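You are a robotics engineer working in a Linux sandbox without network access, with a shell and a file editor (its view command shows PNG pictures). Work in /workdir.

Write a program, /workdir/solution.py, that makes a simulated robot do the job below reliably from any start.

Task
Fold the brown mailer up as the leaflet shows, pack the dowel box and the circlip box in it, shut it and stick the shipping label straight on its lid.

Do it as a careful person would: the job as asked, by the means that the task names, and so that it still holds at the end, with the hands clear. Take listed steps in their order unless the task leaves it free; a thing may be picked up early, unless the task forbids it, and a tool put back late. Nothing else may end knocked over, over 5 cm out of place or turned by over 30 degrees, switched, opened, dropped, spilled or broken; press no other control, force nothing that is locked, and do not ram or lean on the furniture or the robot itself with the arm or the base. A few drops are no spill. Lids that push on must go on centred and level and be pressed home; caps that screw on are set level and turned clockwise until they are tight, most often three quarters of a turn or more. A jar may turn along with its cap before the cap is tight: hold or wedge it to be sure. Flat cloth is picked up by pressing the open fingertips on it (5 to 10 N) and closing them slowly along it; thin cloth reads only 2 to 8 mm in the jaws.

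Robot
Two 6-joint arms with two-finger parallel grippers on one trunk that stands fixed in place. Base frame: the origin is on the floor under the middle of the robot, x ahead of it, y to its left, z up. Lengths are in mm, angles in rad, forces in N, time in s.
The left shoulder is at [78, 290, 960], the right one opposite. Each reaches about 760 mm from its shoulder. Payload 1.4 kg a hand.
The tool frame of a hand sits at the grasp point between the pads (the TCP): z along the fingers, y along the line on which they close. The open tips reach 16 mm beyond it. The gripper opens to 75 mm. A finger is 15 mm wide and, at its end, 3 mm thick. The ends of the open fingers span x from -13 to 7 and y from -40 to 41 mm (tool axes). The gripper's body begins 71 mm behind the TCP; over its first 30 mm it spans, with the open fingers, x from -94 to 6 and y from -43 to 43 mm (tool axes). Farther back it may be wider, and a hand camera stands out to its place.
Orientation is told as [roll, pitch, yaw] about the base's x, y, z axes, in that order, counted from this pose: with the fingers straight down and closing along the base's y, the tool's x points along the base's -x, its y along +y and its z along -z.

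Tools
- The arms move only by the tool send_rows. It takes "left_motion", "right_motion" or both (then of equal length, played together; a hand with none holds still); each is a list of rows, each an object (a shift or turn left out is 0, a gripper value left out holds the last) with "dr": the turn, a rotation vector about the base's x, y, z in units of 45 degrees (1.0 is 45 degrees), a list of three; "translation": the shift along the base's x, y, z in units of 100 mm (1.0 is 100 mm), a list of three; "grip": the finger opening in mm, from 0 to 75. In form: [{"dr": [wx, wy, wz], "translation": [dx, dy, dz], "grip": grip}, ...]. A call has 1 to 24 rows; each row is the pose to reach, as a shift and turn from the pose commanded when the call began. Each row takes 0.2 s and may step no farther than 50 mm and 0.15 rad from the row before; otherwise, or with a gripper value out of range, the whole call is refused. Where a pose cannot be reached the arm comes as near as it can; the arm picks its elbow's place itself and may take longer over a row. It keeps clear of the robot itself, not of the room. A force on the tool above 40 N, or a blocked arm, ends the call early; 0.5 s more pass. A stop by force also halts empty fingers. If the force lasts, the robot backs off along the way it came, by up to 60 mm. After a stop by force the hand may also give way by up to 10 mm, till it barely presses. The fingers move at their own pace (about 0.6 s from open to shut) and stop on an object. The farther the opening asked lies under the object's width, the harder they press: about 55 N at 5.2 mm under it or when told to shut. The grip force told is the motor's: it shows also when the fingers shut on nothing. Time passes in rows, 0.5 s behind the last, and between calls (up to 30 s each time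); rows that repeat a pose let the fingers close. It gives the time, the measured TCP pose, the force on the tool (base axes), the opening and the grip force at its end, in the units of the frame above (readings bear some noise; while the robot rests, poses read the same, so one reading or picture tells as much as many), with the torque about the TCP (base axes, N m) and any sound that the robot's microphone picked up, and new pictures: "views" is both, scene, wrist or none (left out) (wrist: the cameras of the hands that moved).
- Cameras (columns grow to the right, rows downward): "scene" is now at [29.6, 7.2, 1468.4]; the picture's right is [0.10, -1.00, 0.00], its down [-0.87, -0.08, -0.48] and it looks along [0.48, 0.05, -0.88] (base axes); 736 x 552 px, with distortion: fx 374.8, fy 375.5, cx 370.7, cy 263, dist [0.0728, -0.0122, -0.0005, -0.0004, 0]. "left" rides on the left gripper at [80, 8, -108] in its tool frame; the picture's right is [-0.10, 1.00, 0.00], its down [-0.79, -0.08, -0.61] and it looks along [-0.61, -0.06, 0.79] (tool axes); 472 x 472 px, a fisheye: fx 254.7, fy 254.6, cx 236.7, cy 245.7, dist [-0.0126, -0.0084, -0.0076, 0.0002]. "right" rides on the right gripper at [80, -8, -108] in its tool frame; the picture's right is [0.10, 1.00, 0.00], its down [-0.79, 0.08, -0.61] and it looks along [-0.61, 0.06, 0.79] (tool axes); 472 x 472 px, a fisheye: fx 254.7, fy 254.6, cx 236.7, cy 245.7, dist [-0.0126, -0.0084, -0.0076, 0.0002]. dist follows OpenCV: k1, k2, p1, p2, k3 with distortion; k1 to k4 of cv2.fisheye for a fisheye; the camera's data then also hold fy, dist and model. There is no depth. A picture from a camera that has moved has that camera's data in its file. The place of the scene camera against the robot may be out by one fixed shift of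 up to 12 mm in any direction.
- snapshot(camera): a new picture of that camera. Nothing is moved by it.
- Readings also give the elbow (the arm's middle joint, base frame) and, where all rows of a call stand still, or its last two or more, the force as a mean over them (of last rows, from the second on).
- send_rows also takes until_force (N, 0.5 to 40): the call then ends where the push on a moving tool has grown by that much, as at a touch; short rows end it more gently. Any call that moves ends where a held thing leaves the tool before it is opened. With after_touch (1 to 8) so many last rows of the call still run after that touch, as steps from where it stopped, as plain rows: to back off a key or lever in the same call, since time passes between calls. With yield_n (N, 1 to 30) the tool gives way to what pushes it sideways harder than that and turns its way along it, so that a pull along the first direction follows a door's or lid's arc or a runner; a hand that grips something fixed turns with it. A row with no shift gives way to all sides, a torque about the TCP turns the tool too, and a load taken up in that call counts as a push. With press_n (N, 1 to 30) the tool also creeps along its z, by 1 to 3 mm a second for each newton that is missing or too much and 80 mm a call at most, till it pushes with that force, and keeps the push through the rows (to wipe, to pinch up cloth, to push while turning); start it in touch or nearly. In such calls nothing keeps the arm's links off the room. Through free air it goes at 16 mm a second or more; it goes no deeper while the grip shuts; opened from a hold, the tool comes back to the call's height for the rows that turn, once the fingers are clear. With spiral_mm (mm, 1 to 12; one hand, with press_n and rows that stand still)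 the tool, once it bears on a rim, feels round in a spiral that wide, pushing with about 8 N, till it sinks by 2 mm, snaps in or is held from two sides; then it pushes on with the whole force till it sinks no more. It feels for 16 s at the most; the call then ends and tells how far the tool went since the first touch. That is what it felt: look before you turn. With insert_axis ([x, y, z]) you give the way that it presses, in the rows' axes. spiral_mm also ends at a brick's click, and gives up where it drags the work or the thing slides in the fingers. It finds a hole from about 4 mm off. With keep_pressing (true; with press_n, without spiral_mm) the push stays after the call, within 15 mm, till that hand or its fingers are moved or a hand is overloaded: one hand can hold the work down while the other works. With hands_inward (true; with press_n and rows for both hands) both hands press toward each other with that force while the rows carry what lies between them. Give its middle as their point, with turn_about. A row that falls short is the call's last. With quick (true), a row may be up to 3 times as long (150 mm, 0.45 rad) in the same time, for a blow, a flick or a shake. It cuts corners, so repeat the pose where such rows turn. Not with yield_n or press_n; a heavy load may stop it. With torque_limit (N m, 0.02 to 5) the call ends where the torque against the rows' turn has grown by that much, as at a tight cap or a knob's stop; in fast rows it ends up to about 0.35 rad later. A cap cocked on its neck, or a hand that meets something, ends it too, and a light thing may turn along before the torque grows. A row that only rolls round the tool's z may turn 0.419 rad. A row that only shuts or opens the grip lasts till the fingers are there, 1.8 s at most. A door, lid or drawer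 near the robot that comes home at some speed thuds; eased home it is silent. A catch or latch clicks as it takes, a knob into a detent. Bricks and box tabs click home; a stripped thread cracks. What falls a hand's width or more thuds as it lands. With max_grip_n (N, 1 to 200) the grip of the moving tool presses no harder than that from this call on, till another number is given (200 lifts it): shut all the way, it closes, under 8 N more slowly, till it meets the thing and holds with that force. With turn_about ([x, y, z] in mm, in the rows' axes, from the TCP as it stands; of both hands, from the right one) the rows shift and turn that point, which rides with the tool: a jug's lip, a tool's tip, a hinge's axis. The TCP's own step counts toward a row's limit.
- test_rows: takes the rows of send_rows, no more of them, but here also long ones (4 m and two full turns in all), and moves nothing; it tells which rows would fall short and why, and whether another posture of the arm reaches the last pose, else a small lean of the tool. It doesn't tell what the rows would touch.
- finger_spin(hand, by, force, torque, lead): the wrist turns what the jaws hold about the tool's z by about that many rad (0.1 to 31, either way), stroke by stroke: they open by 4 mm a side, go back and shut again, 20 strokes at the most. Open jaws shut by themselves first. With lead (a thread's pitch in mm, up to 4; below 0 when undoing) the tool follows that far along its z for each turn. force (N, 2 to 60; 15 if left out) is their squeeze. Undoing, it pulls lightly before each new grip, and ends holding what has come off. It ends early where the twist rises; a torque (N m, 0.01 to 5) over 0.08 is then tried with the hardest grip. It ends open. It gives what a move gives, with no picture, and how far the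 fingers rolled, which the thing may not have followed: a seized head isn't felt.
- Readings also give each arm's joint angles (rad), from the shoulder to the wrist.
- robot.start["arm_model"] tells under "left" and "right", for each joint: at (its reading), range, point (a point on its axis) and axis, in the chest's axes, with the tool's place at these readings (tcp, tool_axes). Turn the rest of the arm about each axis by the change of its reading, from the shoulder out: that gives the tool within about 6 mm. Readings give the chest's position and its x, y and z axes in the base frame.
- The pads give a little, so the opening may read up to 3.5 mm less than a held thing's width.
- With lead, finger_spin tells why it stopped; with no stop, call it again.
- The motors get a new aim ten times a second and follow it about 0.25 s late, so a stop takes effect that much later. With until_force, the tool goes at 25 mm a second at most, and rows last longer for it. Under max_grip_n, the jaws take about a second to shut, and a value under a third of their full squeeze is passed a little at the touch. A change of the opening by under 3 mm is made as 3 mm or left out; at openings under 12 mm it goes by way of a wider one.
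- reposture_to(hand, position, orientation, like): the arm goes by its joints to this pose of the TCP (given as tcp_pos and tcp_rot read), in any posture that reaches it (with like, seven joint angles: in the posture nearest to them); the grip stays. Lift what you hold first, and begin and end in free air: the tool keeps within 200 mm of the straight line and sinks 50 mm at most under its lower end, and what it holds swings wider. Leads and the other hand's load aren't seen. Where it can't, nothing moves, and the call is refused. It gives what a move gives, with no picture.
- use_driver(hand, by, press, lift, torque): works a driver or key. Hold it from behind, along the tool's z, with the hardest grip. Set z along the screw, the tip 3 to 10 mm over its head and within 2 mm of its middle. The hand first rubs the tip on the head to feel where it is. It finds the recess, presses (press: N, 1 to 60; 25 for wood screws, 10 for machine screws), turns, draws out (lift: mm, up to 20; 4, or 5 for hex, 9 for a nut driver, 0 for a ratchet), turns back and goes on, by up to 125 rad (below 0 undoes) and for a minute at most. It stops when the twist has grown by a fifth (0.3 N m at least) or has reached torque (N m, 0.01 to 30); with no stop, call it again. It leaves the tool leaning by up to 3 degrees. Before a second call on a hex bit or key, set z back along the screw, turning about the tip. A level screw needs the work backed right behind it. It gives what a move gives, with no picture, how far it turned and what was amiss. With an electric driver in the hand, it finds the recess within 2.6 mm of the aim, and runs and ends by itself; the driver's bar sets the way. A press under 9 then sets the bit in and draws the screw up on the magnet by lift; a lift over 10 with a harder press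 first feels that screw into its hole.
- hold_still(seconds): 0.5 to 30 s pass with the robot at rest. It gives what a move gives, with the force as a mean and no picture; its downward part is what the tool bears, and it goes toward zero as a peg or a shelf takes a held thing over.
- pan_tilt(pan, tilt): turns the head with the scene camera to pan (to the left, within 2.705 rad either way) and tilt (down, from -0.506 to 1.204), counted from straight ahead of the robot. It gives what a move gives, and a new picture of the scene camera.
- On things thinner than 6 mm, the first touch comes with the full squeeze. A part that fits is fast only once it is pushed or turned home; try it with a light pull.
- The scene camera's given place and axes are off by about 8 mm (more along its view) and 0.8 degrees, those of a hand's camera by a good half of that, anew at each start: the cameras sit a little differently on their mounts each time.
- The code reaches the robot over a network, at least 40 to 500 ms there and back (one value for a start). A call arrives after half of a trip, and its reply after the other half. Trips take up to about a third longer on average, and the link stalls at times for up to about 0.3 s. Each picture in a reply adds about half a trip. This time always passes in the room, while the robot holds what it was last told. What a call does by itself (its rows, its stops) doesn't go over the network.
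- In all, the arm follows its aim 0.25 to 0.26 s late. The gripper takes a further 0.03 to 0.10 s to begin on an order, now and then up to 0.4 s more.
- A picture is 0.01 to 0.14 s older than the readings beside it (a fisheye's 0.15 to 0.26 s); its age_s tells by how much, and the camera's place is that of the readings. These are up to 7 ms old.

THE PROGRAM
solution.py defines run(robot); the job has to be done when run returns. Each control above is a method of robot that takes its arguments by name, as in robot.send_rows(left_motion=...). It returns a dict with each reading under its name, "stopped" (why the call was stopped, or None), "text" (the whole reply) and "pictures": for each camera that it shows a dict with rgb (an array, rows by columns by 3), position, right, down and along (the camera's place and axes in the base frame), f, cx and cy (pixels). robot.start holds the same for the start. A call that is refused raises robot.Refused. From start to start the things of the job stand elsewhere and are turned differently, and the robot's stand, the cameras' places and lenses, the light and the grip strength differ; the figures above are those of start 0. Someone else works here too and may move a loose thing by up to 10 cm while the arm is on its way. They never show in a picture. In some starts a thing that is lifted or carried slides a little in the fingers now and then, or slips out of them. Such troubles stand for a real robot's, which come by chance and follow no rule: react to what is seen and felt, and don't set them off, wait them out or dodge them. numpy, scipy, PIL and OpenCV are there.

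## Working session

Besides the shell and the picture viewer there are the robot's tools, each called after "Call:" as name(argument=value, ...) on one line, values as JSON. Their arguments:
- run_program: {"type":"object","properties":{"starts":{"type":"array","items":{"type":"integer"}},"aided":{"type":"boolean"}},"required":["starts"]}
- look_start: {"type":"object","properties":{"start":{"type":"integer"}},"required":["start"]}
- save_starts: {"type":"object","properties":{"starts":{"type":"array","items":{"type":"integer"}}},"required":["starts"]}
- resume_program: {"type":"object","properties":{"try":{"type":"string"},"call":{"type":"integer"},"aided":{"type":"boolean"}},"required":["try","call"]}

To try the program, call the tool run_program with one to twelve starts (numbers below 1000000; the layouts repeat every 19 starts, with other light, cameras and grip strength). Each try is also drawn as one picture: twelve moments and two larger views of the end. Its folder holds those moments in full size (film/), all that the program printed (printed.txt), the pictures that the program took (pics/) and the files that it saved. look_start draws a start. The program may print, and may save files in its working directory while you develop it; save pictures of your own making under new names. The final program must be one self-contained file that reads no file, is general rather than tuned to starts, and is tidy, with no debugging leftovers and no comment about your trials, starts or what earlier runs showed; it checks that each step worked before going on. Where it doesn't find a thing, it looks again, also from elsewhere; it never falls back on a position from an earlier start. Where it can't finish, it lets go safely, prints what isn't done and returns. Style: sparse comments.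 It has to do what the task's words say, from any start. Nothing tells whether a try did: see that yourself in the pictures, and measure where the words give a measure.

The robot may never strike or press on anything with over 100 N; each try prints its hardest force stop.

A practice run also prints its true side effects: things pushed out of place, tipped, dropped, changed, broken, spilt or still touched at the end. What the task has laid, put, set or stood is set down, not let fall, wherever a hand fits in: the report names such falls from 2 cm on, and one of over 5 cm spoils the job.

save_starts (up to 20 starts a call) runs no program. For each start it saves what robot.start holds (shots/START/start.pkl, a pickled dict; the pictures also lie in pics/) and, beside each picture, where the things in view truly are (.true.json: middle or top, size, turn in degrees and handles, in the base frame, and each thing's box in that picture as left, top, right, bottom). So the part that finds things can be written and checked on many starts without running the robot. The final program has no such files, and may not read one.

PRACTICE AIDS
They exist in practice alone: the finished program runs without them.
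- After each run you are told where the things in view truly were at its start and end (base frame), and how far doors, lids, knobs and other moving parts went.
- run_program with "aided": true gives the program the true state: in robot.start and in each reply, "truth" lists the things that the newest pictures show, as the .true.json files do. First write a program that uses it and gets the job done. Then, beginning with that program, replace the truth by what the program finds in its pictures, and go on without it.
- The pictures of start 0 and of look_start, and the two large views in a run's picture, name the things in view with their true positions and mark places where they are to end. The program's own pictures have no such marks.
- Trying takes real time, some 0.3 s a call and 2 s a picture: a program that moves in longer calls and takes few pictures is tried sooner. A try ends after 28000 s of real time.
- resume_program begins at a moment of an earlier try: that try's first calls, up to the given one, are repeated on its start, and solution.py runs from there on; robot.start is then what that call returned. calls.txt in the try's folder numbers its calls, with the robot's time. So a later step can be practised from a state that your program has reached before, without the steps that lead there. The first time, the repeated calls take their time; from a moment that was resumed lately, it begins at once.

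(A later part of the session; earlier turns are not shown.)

```bash
cd /workdir; cut -c1-190 runs/086_start0/log.txt
```

```text
0 == 0 finding the things t=0 real=0
3   fit card [328.  48. -90.] share 0.70 err 5.2,4.6,1.1  [1]
23   fit paper [515. 331. -60.] share 1.00 err 4.4,4.6,0.2 [1]
23   fit green [ 570. -252.   80.] share 0.93 err 6.4,4.5,1.6 [1]
23   fit blue [ 470. -211.   -6.] share 0.59 err 5.5,5.3,-2.7 [1]
23 == 1 making room t=34 real=53
26   fit blue [ 470. -215.  177.] share 1.00 err 6.5,1.4,0.2 [1]
27 clear_table/pick_box R[258. 139.   7.] lag[-1.  1.  3.] f[ 0. -1.  0.] g67.0 M323,43,-91 
28 clear_table/pick_box R[259. 139.   5.] lag[-1.  1.  5.] f[-0.  1.  3.] g43.9 M323,43,-91 
29 clear_table/pick_box R[258. 139.  47.] lag[ 1. -4. -5.] f[-0.  1. -2.] g43.9 M323,43,-91 
31 clear_table/put_box R[384. 130.  52.] lag[ 1. -2. -3.] f[-1.  0. -0.] g43.9 M323,43,-91 
32 clear_table/put_box R[384. 131.   7.] lag[ 1. -1.  2.] f[ 0. -1.  4.] g43.9 M323,43,-91 
33 clear_table/put_box R[384. 131.   7.] lag[ 0. -2.  1.] f[ 0. -2.  0.] g64.8 M323,43,-91 
34 clear_table/put_box R[384. 131.  52.] lag[ 0. -2. -4.] f[-0.  0. -1.] g64.8 M323,43,-91 
34 == 2 bringing the mailer within reach t=66 real=78
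36   fit card [328.  46. -91.] share 1.00 err 4.7,3.0,0.3  [1]
38 drag_blank R[189.  74.  28.] lag[ 1. -2. -2.] f[-0.  0. -1.] g0.0 L[-43.  65.  28.] lag[-2. -3. -4.] f[ 1.  1. -0.] g0.0 M337,-20,-75 
40   fit card [342. -17. -75.] share 0.99 err 4.8,3.5,0.4  [1]
42 drag_blank R[178.  53.  28.] lag[ 1. -2. -3.] f[-0.  0. -0.] g0.0 L[-54.  54.  28.] lag[-0. -2. -3.] f[ 0.  0. -1.] g0.0 M353,-69,-60 
44   fit card [359. -65. -60.] share 0.98 err 5.5,3.7,-0.3  [1]
53 == 3 the front wall t=100 real=122
55 raise_front/press/press L[-15.  92.   3.] lag[-3.  3. -4.] f[-0.  0.  9.] g0.0 M353,-69,-60 
56 raise_front/press/press L[-15.  92.  -2.] lag[-4.  4. -1.] f[-2. -1. 18.] g0.0 M353,-69,-60 
59   fit card [358. -66. -60.] share 0.99 err 4.8,3.3,-0.4 bw=-0(-0) [1]
61 raise_front/hook R[  52. -122.    0.] lag[-2.  0.  2.] f[-2. -2. 11.] g29.5 M353,-69,-60 
62 raise_front/hook R[  52. -113.   19.] lag[-1. -4. -2.] f[ 1. -6. -1.] g30.2 M349,-73,-60 z746 t4 bw=4
63 raise_front/hook R[  52. -113.   19.] lag[ 1. -6. -1.] f[ 0. -8.  0.] g30.2 M349,-73,-60 z744 t3 
64 raise_front R[ 52.  60. 155.] lag[0. 2. 1.] f[-1. -3. -1.] g29.8 M399,-45,-60 z795 t94 fw=4 bw=94
65 raise_front/pinch R[ 52.  60. 146.] lag[-2. -6.  2.] f[ 1. -0.  2.] g2.4 M398,-45,-60 z795 t92 fw=-1
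66 raise_front/release L[-15.  92.  26.] lag[-2. -4. -5.] f[ 1.  1. -1.] g0.0 M398,-45,-60 z795 t92 
67 raise_front L[-230.   40.  150.] lag[2. 2. 0.] f[1. 0. 0.] g0.0 M398,-45,-60 z795 t92 
68 raise_front R[ 52. -54.  42.] lag[-2. -1.  0.] f[-1. -1.  1.] g2.4 M352,-71,-60 fw=89 bw=44
69   fit card [357. -68. -59.] share 0.93 err 4.6,3.3,0.6 bw=44(44) [1]
71 raise_front/press/press L[-62.  32.   3.] lag[-3.  2. -3.] f[-0.  0. 11.] g0.0 M352,-71,-59 
72 raise_front/press/press L[-62.  32.   3.] lag[-5.  3. -5.] f[-2.  0. 20.] g0.0 M353,-71,-59 
73 raise_front R[ 52. -18.  23.] lag[1. 6. 4.] f[-0. -5. 14.] g30.5 M356,-71,-57 lfe=-24 rfe=-24 fw=146
75 raise_front R[ 52. -52.  44.] lag[ 1. -1.  1.] f[-0. -0. -0.] g30.2 M356,-71,-57 lfe=-16 rfe=-16 fw=88
77   fit card [361. -68. -57.] share 0.92 err 4.5,3.1,-0.2 bw=42(43) [1]
78 raise_front/pinch R[ 52. -57.  42.] lag[1. 0. 1.] f[-1. -1.  0.] g2.4 M356,-71,-57 
79 raise_front/hold_front/hold R[ 52. -55.  42.] lag[2. 0. 0.] f[-1. -0. 14.] g2.4 M356,-71,-57 
80 raise_front/hand_over/release L[-63.  31.  31.] lag[-0. -3. -2.] f[ 0. -1.  0.] g0.0 M356,-71,-57 
83   fit card [361. -68. -57.] share 0.87 err 4.9,3.0,-0.2  [1]
83 == 4 the back wall t=172 real=227
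85 raise_back/carry R[ 52. -55.  42.] lag[ 3. 13.  2.] f[1. 2. 3.] g2.4 M334,-55,-68 
86 raise_back/carry/hold_front/hold R[ 52. -55.  42.] lag[ 4. 12.  0.] f[ 2.  1. 12.] g2.4 M334,-55,-68 fw=85
88   fit card [339. -52. -67.] share 0.91 err 4.8,2.7,0.6  [1]
90 raise_back/carry R[ 52. -55.  42.] lag[ 2. 10.  2.] f[1. 1. 2.] g2.4 M332,-56,-68 
91 raise_back/carry/hold_front/hold R[ 52. -55.  42.] lag[ 4. 10.  0.] f[ 0.  1. 12.] g2.4 M332,-56,-68 
93   fit card [336. -53. -67.] share 0.95 err 4.5,3.2,0.5  [1]
95 raise_back/carry R[ 52. -55.  42.] lag[ 2. 10.  2.] f[-0.  1.  2.] g2.4 M331,-56,-68 
96 raise_back/carry/hold_front/hold R[ 52. -55.  42.] lag[4. 8. 0.] f[ 1. -1. 11.] g2.4 M331,-56,-68 
98   fit card [335. -53. -67.] share 0.95 err 4.5,2.8,0.5  [1]
100 raise_back L[-76. 171.  90.] lag[-1.  0. -3.] f[-0.  1.  0.] g70.3 M331,-56,-68 
101 raise_back/pinch L[-76. 163. 100.] lag[-1.  0. -2.] f[0. 1. 0.] g2.2 M331,-56,-68 
103 raise_back L[-76.  -1. 119.] lag[-8.  4. -3.] f[-9. -3. 23.] g2.2 M331,-56,-68 lbe=-11 rbe=-11 bw=143 lid=-49
106 raise_back L[-154.  122.  176.] lag[-1. -2. -4.] f[ 1.  0. -1.] g60.2 M332,-55,-68 bw=83 lid=-30
109   fit card [337. -52. -68.] share 0.90 err 4.7,2.5,0.2 bw=84(83) lid=-35(-30) [1]
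109 == 5 the ears t=228 real=297
111 fold_ears/carry R[ 52. -55.  42.] lag[-0. -2.  2.] f[0. 0. 2.] g2.4 M374,-5,-91 fw=88
112 fold_ears/carry/hold_front/hold R[ 52. -55.  42.] lag[ 1. -2.  1.] f[ 2. -3. 15.] g2.4 M374,-5,-91 
114   fit card [379.  -1. -91.] share 0.77 err 5.0,3.6,0.5  [1]
116 fold_ears/fold_ear L[-57. -30.  12.] lag[-3. -3. -1.] f[ 1.  1. -0.] g0.0 M374,-5,-91 lfe=144
118 fold_ears/fold_ear L[-150.  -10.   75.] lag[ 1. -3. -4.] f[ 0. -1. -1.] g0.0 M375,-5,-91 lfe=83
121   fit card [379.  -1. -91.] share 0.89 err 4.1,3.7,0.4 lfe=85(83) bw=81(80) lid=-34(-30) [1]
123 fold_ears/fold_ear L[-57.  30.  12.] lag[-6.  9.  2.] f[-1. -1.  1.] g0.0 M377,-12,-94 lbe=128 bw=76
125 fold_ears/fold_ear L[-150.   10.   75.] lag[ 0. -0. -1.] f[ 1.  1. -0.] g0.0 M377,-12,-94 lfe=71 lbe=74
128   fit card [381.  -8. -93.] share 0.90 err 4.2,3.8,0.6 lbe=76(74) bw=76(76) lid=-33(-30) [1]
130 fold_ears/take_front L[-52. -55.  42.] lag[0. 2. 4.] f[0. 1. 0.] g34.1 M377,-12,-94 
131 fold_ears/take_front/pinch L[-52. -55.  42.] lag[-0. -0.  2.] f[-2. -0.  3.] g2.4 M377,-11,-93 
132 fold_ears/take_front/hold_front/hold L[-52. -55.  42.] lag[-3. -0.  0.] f[-2. -2. 16.] g2.4 M377,-11,-93 
133 fold_ears/take_front/hand_over/release R[ 47. -54.  87.] lag[ 3.  0. -4.] f[-0. -1. -1.] g24.0 M378,-11,-93 
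136   fit card [382.  -8. -93.] share 0.89 err 4.2,3.2,0.2  [1]
138 fold_ears/fold_ear R[ 57. -30.  12.] lag[ 1. -4. -1.] f[ 1.  1. -0.] g0.0 M378,-11,-92 rfe=151
140 fold_ears/fold_ear R[150. -10.  75.] lag[-1. -3. -1.] f[-0. -1. -1.] g0.0 M378,-11,-92 rfe=87
143   fit card [383.  -7. -92.] share 0.88 err 5.0,3.7,-0.2 rfe=85(87) bw=76(76) lid=-31(-30) [1]
145 fold_ears/fold_ear R[57. 30. 12.] lag[2. 7. 3.] f[ 2. -1.  1.] g0.0 M379,-11,-92 rbe=149
147 fold_ears/fold_ear R[150.  10.  75.] lag[-4.  0. -1.] f[-0.  1. -1.] g0.0 M379,-11,-92 rbe=86
150   fit card [383.  -7. -92.] share 0.89 err 4.3,3.6,-0.1 rbe=86(86) bw=79(78) lid=-34(-30) [1]
150 == 6 one side t=317 real=431
152 first_side/carry L[-52. -55.  42.] lag[ 3. 10.  3.] f[-1.  1.  3.] g2.4 M356,1,-92 
153 first_side/carry/hold_front/hold L[-52. -55.  42.] lag[-1. 10.  0.] f[ 2. -0. 13.] g2.4 M355,1,-92 fw=85
155   fit card [360.   4. -92.] share 0.89 err 4.7,3.5,-0.2  [1]
157 first_side/carry L[-52. -55.  42.] lag[2. 9. 3.] f[-0.  1.  2.] g2.4 M354,2,-92 
158 first_side/carry/hold_front/hold L[-52. -55.  42.] lag[-1.  9.  0.] f[ 0.  1. 14.] g2.4 M354,2,-92 
160   fit card [359.   5. -92.] share 0.88 err 4.7,2.8,0.0  [1]
162 first_side/carry L[-52. -55.  42.] lag[3. 9. 3.] f[0. 2. 2.] g2.4 M354,2,-92 
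163 first_side/carry/hold_front/hold L[-52. -55.  42.] lag[-1.  8.  0.] f[ 0. -0. 14.] g2.4 M353,2,-92 
165   fit card [358.   5. -92.] share 0.88 err 4.8,2.9,0.1  [1]
167 first_side/take_lid R[ 62.  89. 109.] lag[ 3.  4. -2.] f[0. 1. 0.] g65.8 M353,2,-92 
168 first_side/take_lid/pinch R[ 62.  89. 109.] lag[ 3. -0.  3.] f[ 2. -1.  0.] g2.2 M353,2,-92 bw=80 lid=-17
169 first_side/take_lid/hold R[37. 54. 62.] lag[ 6. -3. -7.] f[ 1.  1. 10.] g2.2 M353,2,-92 bw=92 lid=-29
170 first_side/take_lid/hand_over/release L[-56. -67.  87.] lag[-1. -2. -2.] f[ 0.  1. -1.] g24.5 M353,2,-92 
173   fit card [358.   5. -92.] share 0.95 err 4.7,3.2,0.2  [1]
175 first_side/raise_side/hook L[-222.    8.    0.] lag[ 0.  1. -1.] f[0. 1. 6.] g36.2 M351,5,-92 
176 first_side/raise_side/hook L[-214.    8.   19.] lag[ 1. -3. -1.] f[-5.  0. -1.] g36.7 M348,7,-92 liw=9 lwt=9
177 first_side/raise_side/hook L[-214.    8.   19.] lag[ 1. -1. -0.] f[-6.  0.  1.] g37.0 M348,7,-92 
178 first_side/raise_side L[-178.  -10.   30.] lag[-2. -1.  1.] f[-3. -0.  1.] g36.5 M349,6,-91 liw=18 lwt=28 low=4
179 first_side/raise_side/pinch L[-172.  -10.   38.] lag[2. 0. 1.] f[1. 1. 0.] g2.2 M349,5,-91 liw=14 low=14 bw=89 lid=-25
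180 first_side/raise_side L[-82. -10.  99.] lag[-3. -3. -7.] f[-4. -0. -3.] g2.2 M344,6,-91 liw=-0 lwt=7 lfe=90 low=90 lbe=90 lid=-22
181 first_side/raise_side L[-148.  -10.  136.] lag[-0. -0. -3.] f[ 0.  1. -1.] g30.0 M344,6,-91 liw=6 lwt=12 lfe=83 low=44 lbe=82
182 first_side/latch_side L[-66. -10.  98.] lag[-2. -2. -2.] f[-0.  0.  0.] g61.9 M344,6,-91 liw=13 lwt=26 lfe=90 low=90 lbe=90
183 first_side/latch_side L[-42. -10.  66.] lag[-7. -2. -2.] f[-1. -1.  2.] g52.8 M344,6,-91 liw=39 lwt=55 fw=80 lid=-25
184 first_side/latch_side L[-66.  20.  26.] lag[-4. -1.  2.] f[-0. -1.  2.] g29.3 M345,6,-91 liw=85 lwt=70
185 first_side/latch_side L[-85.  20.  24.] lag[-4.  2.  4.] f[-3. -4.  6.] g8.6 M345,5,-91 liw=114 lwt=66
186 first_side/latch_side L[-85.  20.  24.] lag[-4.  2.  4.] f[-4. -2.  5.] g8.4 M345,5,-91 
187 first_side/latch_side L[-85.  20.  14.] lag[-5.  1. 11.] f[-6. -7. 24.] g8.4 M345,5,-91 
188 first_side/latch_side L[-85.  20.  14.] lag[-7. -1.  7.] f[-5. -6. 26.] g8.4 M345,5,-92 
189 !! left hand out of reach, approached as far as the arm can: row 4 (row 4: the arm would meet the robot's body; short by 6.0 mm and 0.017 rad)
189 first_side/latch_side L[-85.  20.  14.] lag[-8. -2.  6.] f[-5. -6. 27.] g8.4 M346,5,-92 
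190 first_side/latch_side L[-85.  20.  28.] lag[ 1. 10.  3.] f[-2. -2.  0.] g18.7 M346,5,-91 z743 t2 liw=106 lwt=58
191 first_side/latch_side L[-85.  20.  24.] lag[-3. 10.  6.] f[-6. -4.  6.] g8.6 M346,5,-92 z743 t2 liw=117 lwt=63
192 first_side/latch_side L[-85.  20.  24.] lag[-3. 12.  6.] f[-3. -2.  3.] g9.1 M346,5,-92 z743 t1 
193 first_side/latch_side L[-85.  20.  14.] lag[-4. 11. 14.] f[-4. -6. 16.] g9.1 M346,5,-92 lid=-28
194 !! stopped in row 8 (left hand): the held thing left the tool; the commanded pose is now the measured one
195 first_side/latch_side L[-85.  20.  14.] lag[-5. 10. 11.] f[-6. -5. 23.] g8.4 M347,3,-92 
196 !! left hand out of reach, approached as far as the arm can: row 4 (row 4: the arm would meet the robot's body; short by 7.0 mm and 0.017 rad)
196 first_side/latch_side L[-85.  20.  14.] lag[-6.  9.  8.] f[-6. -5. 23.] g8.4 M347,4,-92 
197 first_side/latch_side L[-85.  20.  28.] lag[ 2. 14.  3.] f[-2. -1.  0.] g18.5 M348,3,-91 liw=107 lwt=58
198 first_side/latch_side L[-85.  20.  24.] lag[-1. 14.  6.] f[-4. -2.  6.] g8.4 M348,3,-91 liw=118 lwt=61
199 first_side/latch_side L[-85.  20.  24.] lag[-1. 14.  7.] f[-5. -3.  5.] g8.4 M348,3,-91 
200 first_side/latch_side L[-85.  20.  14.] lag[-2. 14. 15.] f[-6. -6. 19.] g8.4 M348,3,-91 
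201 first_side/latch_side L[-85.  20.  14.] lag[-4. 12. 13.] f[-6. -5. 22.] g8.4 M348,3,-91 
202 first_side/latch_side L[-85.  20.  14.] lag[-7. 10. 10.] f[-4. -3. 25.] g8.4 M348,3,-91 
203 first_side/latch_side L[-85.  20.  28.] lag[ 3. 14.  4.] f[-1.  0. -1.] g20.4 M348,3,-91 liw=105 lwt=57
204 first_side/latch_side L[-85.   0.  95.] lag[ 6. 13.  1.] f[ 1. -0. -0.] g26.6 M348,3,-91 liw=72 lwt=38 lfe=83 low=51
206 FAILED an inner wall did not lock
```

```bash
cd /workdir; for s in 13 16; do echo "--- $s"; awk '/== 6/,0' runs/086_start$s/log.txt | cut -c1-170 | head -42 | grep -v "fit card"; done
```

```text
--- 13
200 == 6 one side t=486 real=632
202 first_side/carry L[-52. -55.  42.] lag[4. 6. 3.] f[1. 1. 1.] g2.6 M383,8,-93 
203 first_side/carry/hold_front/hold L[-52. -55.  42.] lag[2. 4. 0.] f[ 3. -0. 14.] g2.6 M382,8,-93 
207 first_side/take_lid R[ 62.  90. 108.] lag[ 2.  1. -2.] f[0. 1. 1.] g66.0 M382,8,-93 
208 first_side/take_lid/pinch R[ 62.  90. 108.] lag[ 1. -1.  3.] f[ 0. -1.  0.] g2.3 M383,9,-93 lid=-20
209 first_side/take_lid/hold R[37. 54. 62.] lag[ 3. -3. -7.] f[-0.  3. 12.] g2.0 M383,9,-93 lid=-29 bw=93
210 first_side/take_lid/hand_over/release L[-57. -62.  87.] lag[-1. -1. -4.] f[-0. -1. -1.] g23.4 M382,9,-93 
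215 first_side/raise_side/hook L[-222.    8.    0.] lag[-0.  2. -1.] f[1. 2. 6.] g35.3 M377,12,-93 
216 first_side/raise_side/hook L[-214.    8.   19.] lag[ 0. -1. -4.] f[-5.  1. -1.] g36.0 M375,12,-93 liw=5 lwt=6
217 first_side/raise_side/hook L[-214.    8.   19.] lag[-2. -2. -1.] f[-7. -2.  1.] g36.0 M375,12,-92 
218 first_side/raise_side L[-178.  -10.   30.] lag[-7.  0.  0.] f[-5. -1.  3.] g35.6 M375,11,-92 liw=28 lwt=21
219 first_side/raise_side/pinch L[-172.  -10.   38.] lag[-2.  1. -0.] f[ 0. -1.  1.] g2.0 M375,10,-92 low=8
220 first_side/raise_side L[-82. -10.  99.] lag[-1.  1. -1.] f[-4.  1. -1.] g2.0 M374,10,-92 lid=-27 lbe=90 bw=90 liw=2 lwt=4 low=90 lfe=90
221 first_side/raise_side L[-148.  -10.  136.] lag[ 1. -2. -3.] f[1. 0. 0.] g30.0 M374,10,-92 lbe=86 liw=10 lwt=8 low=44 lfe=84
222 first_side/latch_side L[-66. -10.  98.] lag[-1. -2. -1.] f[-1. -1.  0.] g62.0 M374,10,-92 lid=-30 lbe=90 liw=21 lwt=17 low=90 lfe=90
223 first_side/latch_side L[-42. -10.  66.] lag[-7. -1. -1.] f[-1. -1.  1.] g52.8 M374,10,-92 bw=92 fw=84 liw=30 lwt=62
224 first_side/latch_side L[-66.  20.  26.] lag[-2. -2.  1.] f[-3. -2.  3.] g27.7 M374,10,-93 liw=77 lwt=80
225 first_side/latch_side L[-85.  20.  24.] lag[-3.  1.  5.] f[-3. -5.  8.] g8.6 M375,10,-93 liw=112 lwt=68
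226 first_side/latch_side L[-85.  20.  24.] lag[-3.  2.  4.] f[-3. -5.  7.] g8.6 M375,10,-93 
227 first_side/latch_side L[-85.  20.  14.] lag[-2.  0. 10.] f[-4. -8. 21.] g8.6 M376,10,-93 
228 first_side/latch_side L[-85.  20.  14.] lag[-3. -2.  7.] f[-4. -8. 26.] g8.6 M376,10,-93 
229 first_side/latch_side L[-85.  20.  14.] lag[-4. -4.  4.] f[-3. -6. 28.] g8.6 M376,10,-93 
230 first_side/latch_side L[-85.  20.  28.] lag[1. 4. 2.] f[ 1.  0. -0.] g19.8 M376,9,-93 liw=101 lwt=63
231 first_side/latch_side L[-85.  20.  24.] lag[-2.  3.  5.] f[-3. -3.  4.] g8.2 M376,9,-93 liw=115
232 first_side/latch_side L[-85.  20.  24.] lag[-1.  4.  5.] f[-1. -0.  3.] g9.6 M376,9,-93 
233 first_side/latch_side L[-85.  20.  14.] lag[-2.  2.  4.] f[-1.  0. 10.] g9.2 M376,9,-93 
234 first_side/latch_side L[-85.  20.  14.] lag[-1.  0. -2.] f[ 0.  3. 11.] g9.2 M376,10,-93 lwt=66
235 first_side/latch_side L[-85.  20.  14.] lag[-4. -6. -9.] f[-1.  3. 15.] g9.2 M373,11,-94 
236 first_side/latch_side L[-85.  20.  28.] lag[ 0. -2. -5.] f[ 1. -0. -1.] g20.5 M372,11,-93 liw=105 lwt=61
237 first_side/latch_side L[-85.  20.  24.] lag[-4. -2. -1.] f[-3. -2.  4.] g8.2 M372,11,-93 liw=115 lwt=65
238 first_side/latch_side L[-85.  20.  24.] lag[-3. -2. -0.] f[-1. -2.  1.] g9.2 M372,11,-93 
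239 first_side/latch_side L[-85.  20.  14.] lag[-2. -3. -3.] f[1. 1. 7.] g9.2 M372,11,-93 
240 first_side/latch_side L[-85.  20.  14.] lag[-3. -6. -7.] f[ 0.  2. 13.] g9.2 M371,11,-93 
241 first_side/latch_side L[-85.  20.  14.] lag[ -4. -10. -11.] f[ 0.  2. 18.] g9.6 M371,11,-93 liw=111 lwt=69
242 first_side/latch_side L[-85.  20.  28.] lag[ 0. -3. -5.] f[-1.  0. -2.] g20.5 M371,11,-93 liw=105 lwt=61
243 first_side/latch_side L[-85.   0.  95.] lag[-1. -1. -3.] f[ 1.  1. -0.] g26.7 M369,11,-93 liw=69 lwt=40 low=51 lfe=84
244 FAILED an inner wall did not lock
--- 16
150 == 6 one side t=293 real=442
152 first_side/carry R[ 52. -55.  42.] lag[-3.  3.  0.] f[-0.  1.  1.] g2.6 M375,-18,-86 
153 first_side/carry/hold_front/hold R[ 52. -55.  42.] lag[-1.  2. -1.] f[-2. -1. 13.] g2.6 M375,-18,-86 z743 t1 
157 first_side/take_lid L[-62.  91. 107.] lag[-3.  4. -2.] f[-0.  3. -0.] g65.8 M374,-19,-86 z746 t5 fw=92 bw=92 lid=-16 llw=4
158 first_side/take_lid/pinch L[-62.  91. 107.] lag[-1.  3.  0.] f[ 1.  0. -0.] g0.0 M375,-19,-86 fw=88 bw=89 lid=-24
159 first_side/take_lid L[-165.  121.  143.] lag[  9.  69. -49.] f[-1. -1.  0.] g65.8 M375,-19,-86 bw=83
163 first_side/take_lid L[-62.  71. 118.] lag[-2. -5. -1.] f[-1. -1. -0.] g65.8 M375,-19,-86 llw=0
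164 first_side/take_lid/pinch L[-62.  71. 118.] lag[-0. -0.  2.] f[-0.  0.  0.] g0.0 M375,-19,-86 bw=80
165 first_side/take_lid L[-165.   85.  163.] lag[ 0. -1. -1.] f[ 1. -2. -1.] g66.1 M375,-19,-86 
169 first_side/take_lid L[-62.  80. 114.] lag[-11.   9.   3.] f[-3.  0.  1.] g66.1 M376,-20,-87 lid=-29
170 first_side/take_lid/pinch L[-62.  80. 114.] lag[-8.  3. 12.] f[-4. -0.  1.] g2.3 M379,-23,-88 bw=85 lid=-10 llw=4
171 first_side/take_lid/hold L[-37.  54.  62.] lag[-10.   9.   3.] f[-4.  2. 15.] g2.3 M379,-24,-88 bw=93 lid=-26
172 first_side/take_lid/hand_over/release R[ 58. -58.  87.] lag[ 2. -2. -3.] f[0. 1. 0.] g24.1 M379,-24,-88 
177 first_side/raise_side/hook R[222.   8.   0.] lag[-0.  3. -1.] f[1. 1. 6.] g36.0 M378,-30,-86 llw=1
178 first_side/raise_side/hook R[214.   8.  19.] lag[ 3. -2. -2.] f[ 6. -1. -1.] g36.5 M377,-30,-87 riw=7 rwt=7
179 first_side/raise_side/hook R[214.   8.  19.] lag[ 5. -3. -2.] f[ 7. -1.  1.] g36.8 M377,-30,-87 
180 first_side/raise_side R[178. -10.  30.] lag[ 4. -1. -1.] f[5. 0. 1.] g36.5 M377,-29,-88 riw=23 rwt=29
181 first_side/raise_side/pinch R[172. -10.  38.] lag[ 4. -1. -2.] f[-0. -0. -0.] g2.0 M376,-28,-88 riw=15 rwt=33 row=7
182 first_side/raise_side R[ 82. -10.  99.] lag[ 3. -1. -2.] f[ 4. -1. -1.] g2.0 M376,-28,-88 fw=80 rfe=90 riw=-3 rwt=10 row=90 rbe=90 llw=3
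183 first_side/raise_side R[148. -10. 136.] lag[ 0. -2. -3.] f[-0.  0.  0.] g30.2 M376,-28,-88 rfe=84 riw=4 rwt=15 row=44
184 first_side/latch_side R[ 66. -10.  98.] lag[ 1. -2. -1.] f[2. 1. 1.] g62.1 M376,-28,-88 rfe=90 riw=11 rwt=29 row=90
185 first_side/latch_side R[ 42. -10.  66.] lag[ 9. -3. -3.] f[ 1. -1.  2.] g54.2 M376,-28,-88 riw=36 rwt=58
186 first_side/latch_side R[66. 20. 26.] lag[ 4. -3.  2.] f[-0. -2.  3.] g27.0 M376,-28,-88 riw=97 rwt=61
187 first_side/latch_side R[85. 20. 24.] lag[ 5. -1.  3.] f[ 3. -3.  3.] g8.4 M376,-28,-88 riw=121
188 first_side/latch_side R[85. 20. 24.] lag[5. 0. 3.] f[ 1. -1.  1.] g9.6 M376,-28,-88 
189 first_side/latch_side R[85. 20. 14.] lag[ 5. -1. -2.] f[1. 0. 7.] g9.3 M376,-28,-88 
190 first_side/latch_side R[85. 20. 14.] lag[ 6. -4. -5.] f[ 3.  1. 14.] g9.3 M375,-29,-88 riw=118
191 first_side/latch_side R[85. 20. 14.] lag[ 8. -8. -8.] f[ 4.  1. 22.] g9.6 M374,-29,-87 z743 t1 riw=114 rwt=66 llw=0
192 first_side/latch_side R[85. 20. 28.] lag[ 1. -4. -6.] f[-0. -1. -1.] g20.3 M374,-30,-88 riw=110 rwt=56
193 first_side/latch_side R[85. 20. 24.] lag[ 6. -3. -3.] f[ 2. -2.  3.] g8.4 M374,-30,-88 riw=121 rwt=59
194 first_side/latch_side R[85. 20. 24.] lag[ 7. -3. -3.] f[ 2. -1.  2.] g9.0 M374,-30,-88 
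195 !! stopped in row 13 (right hand): the held thing left the tool; the commanded pose is now the measured one
196 first_side/latch_side R[85. 20. 14.] lag[ 5. -4.  4.] f[ 4. -8. 21.] g8.4 M375,-29,-88 
197 first_side/latch_side R[85. 20. 14.] lag[ 8. -5.  1.] f[ 5. -7. 27.] g8.4 M375,-29,-88 
198 first_side/latch_side R[85. 20. 14.] lag[ 8. -8. -1.] f[ 5. -7. 29.] g8.4 M375,-29,-88 
199 first_side/latch_side R[85. 20. 28.] lag[ 2. -2. -5.] f[-0.  1. -1.] g20.0 M375,-29,-88 riw=112 rwt=54
200 first_side/latch_side R[85. 20. 24.] lag[ 6. -2. -1.] f[ 3. -2.  4.] g8.4 M375,-29,-88 riw=121 rwt=58
201 first_side/latch_side R[85. 20. 24.] lag[ 6. -2. -1.] f[ 0. -1.  2.] g9.0 M375,-29,-88 
```

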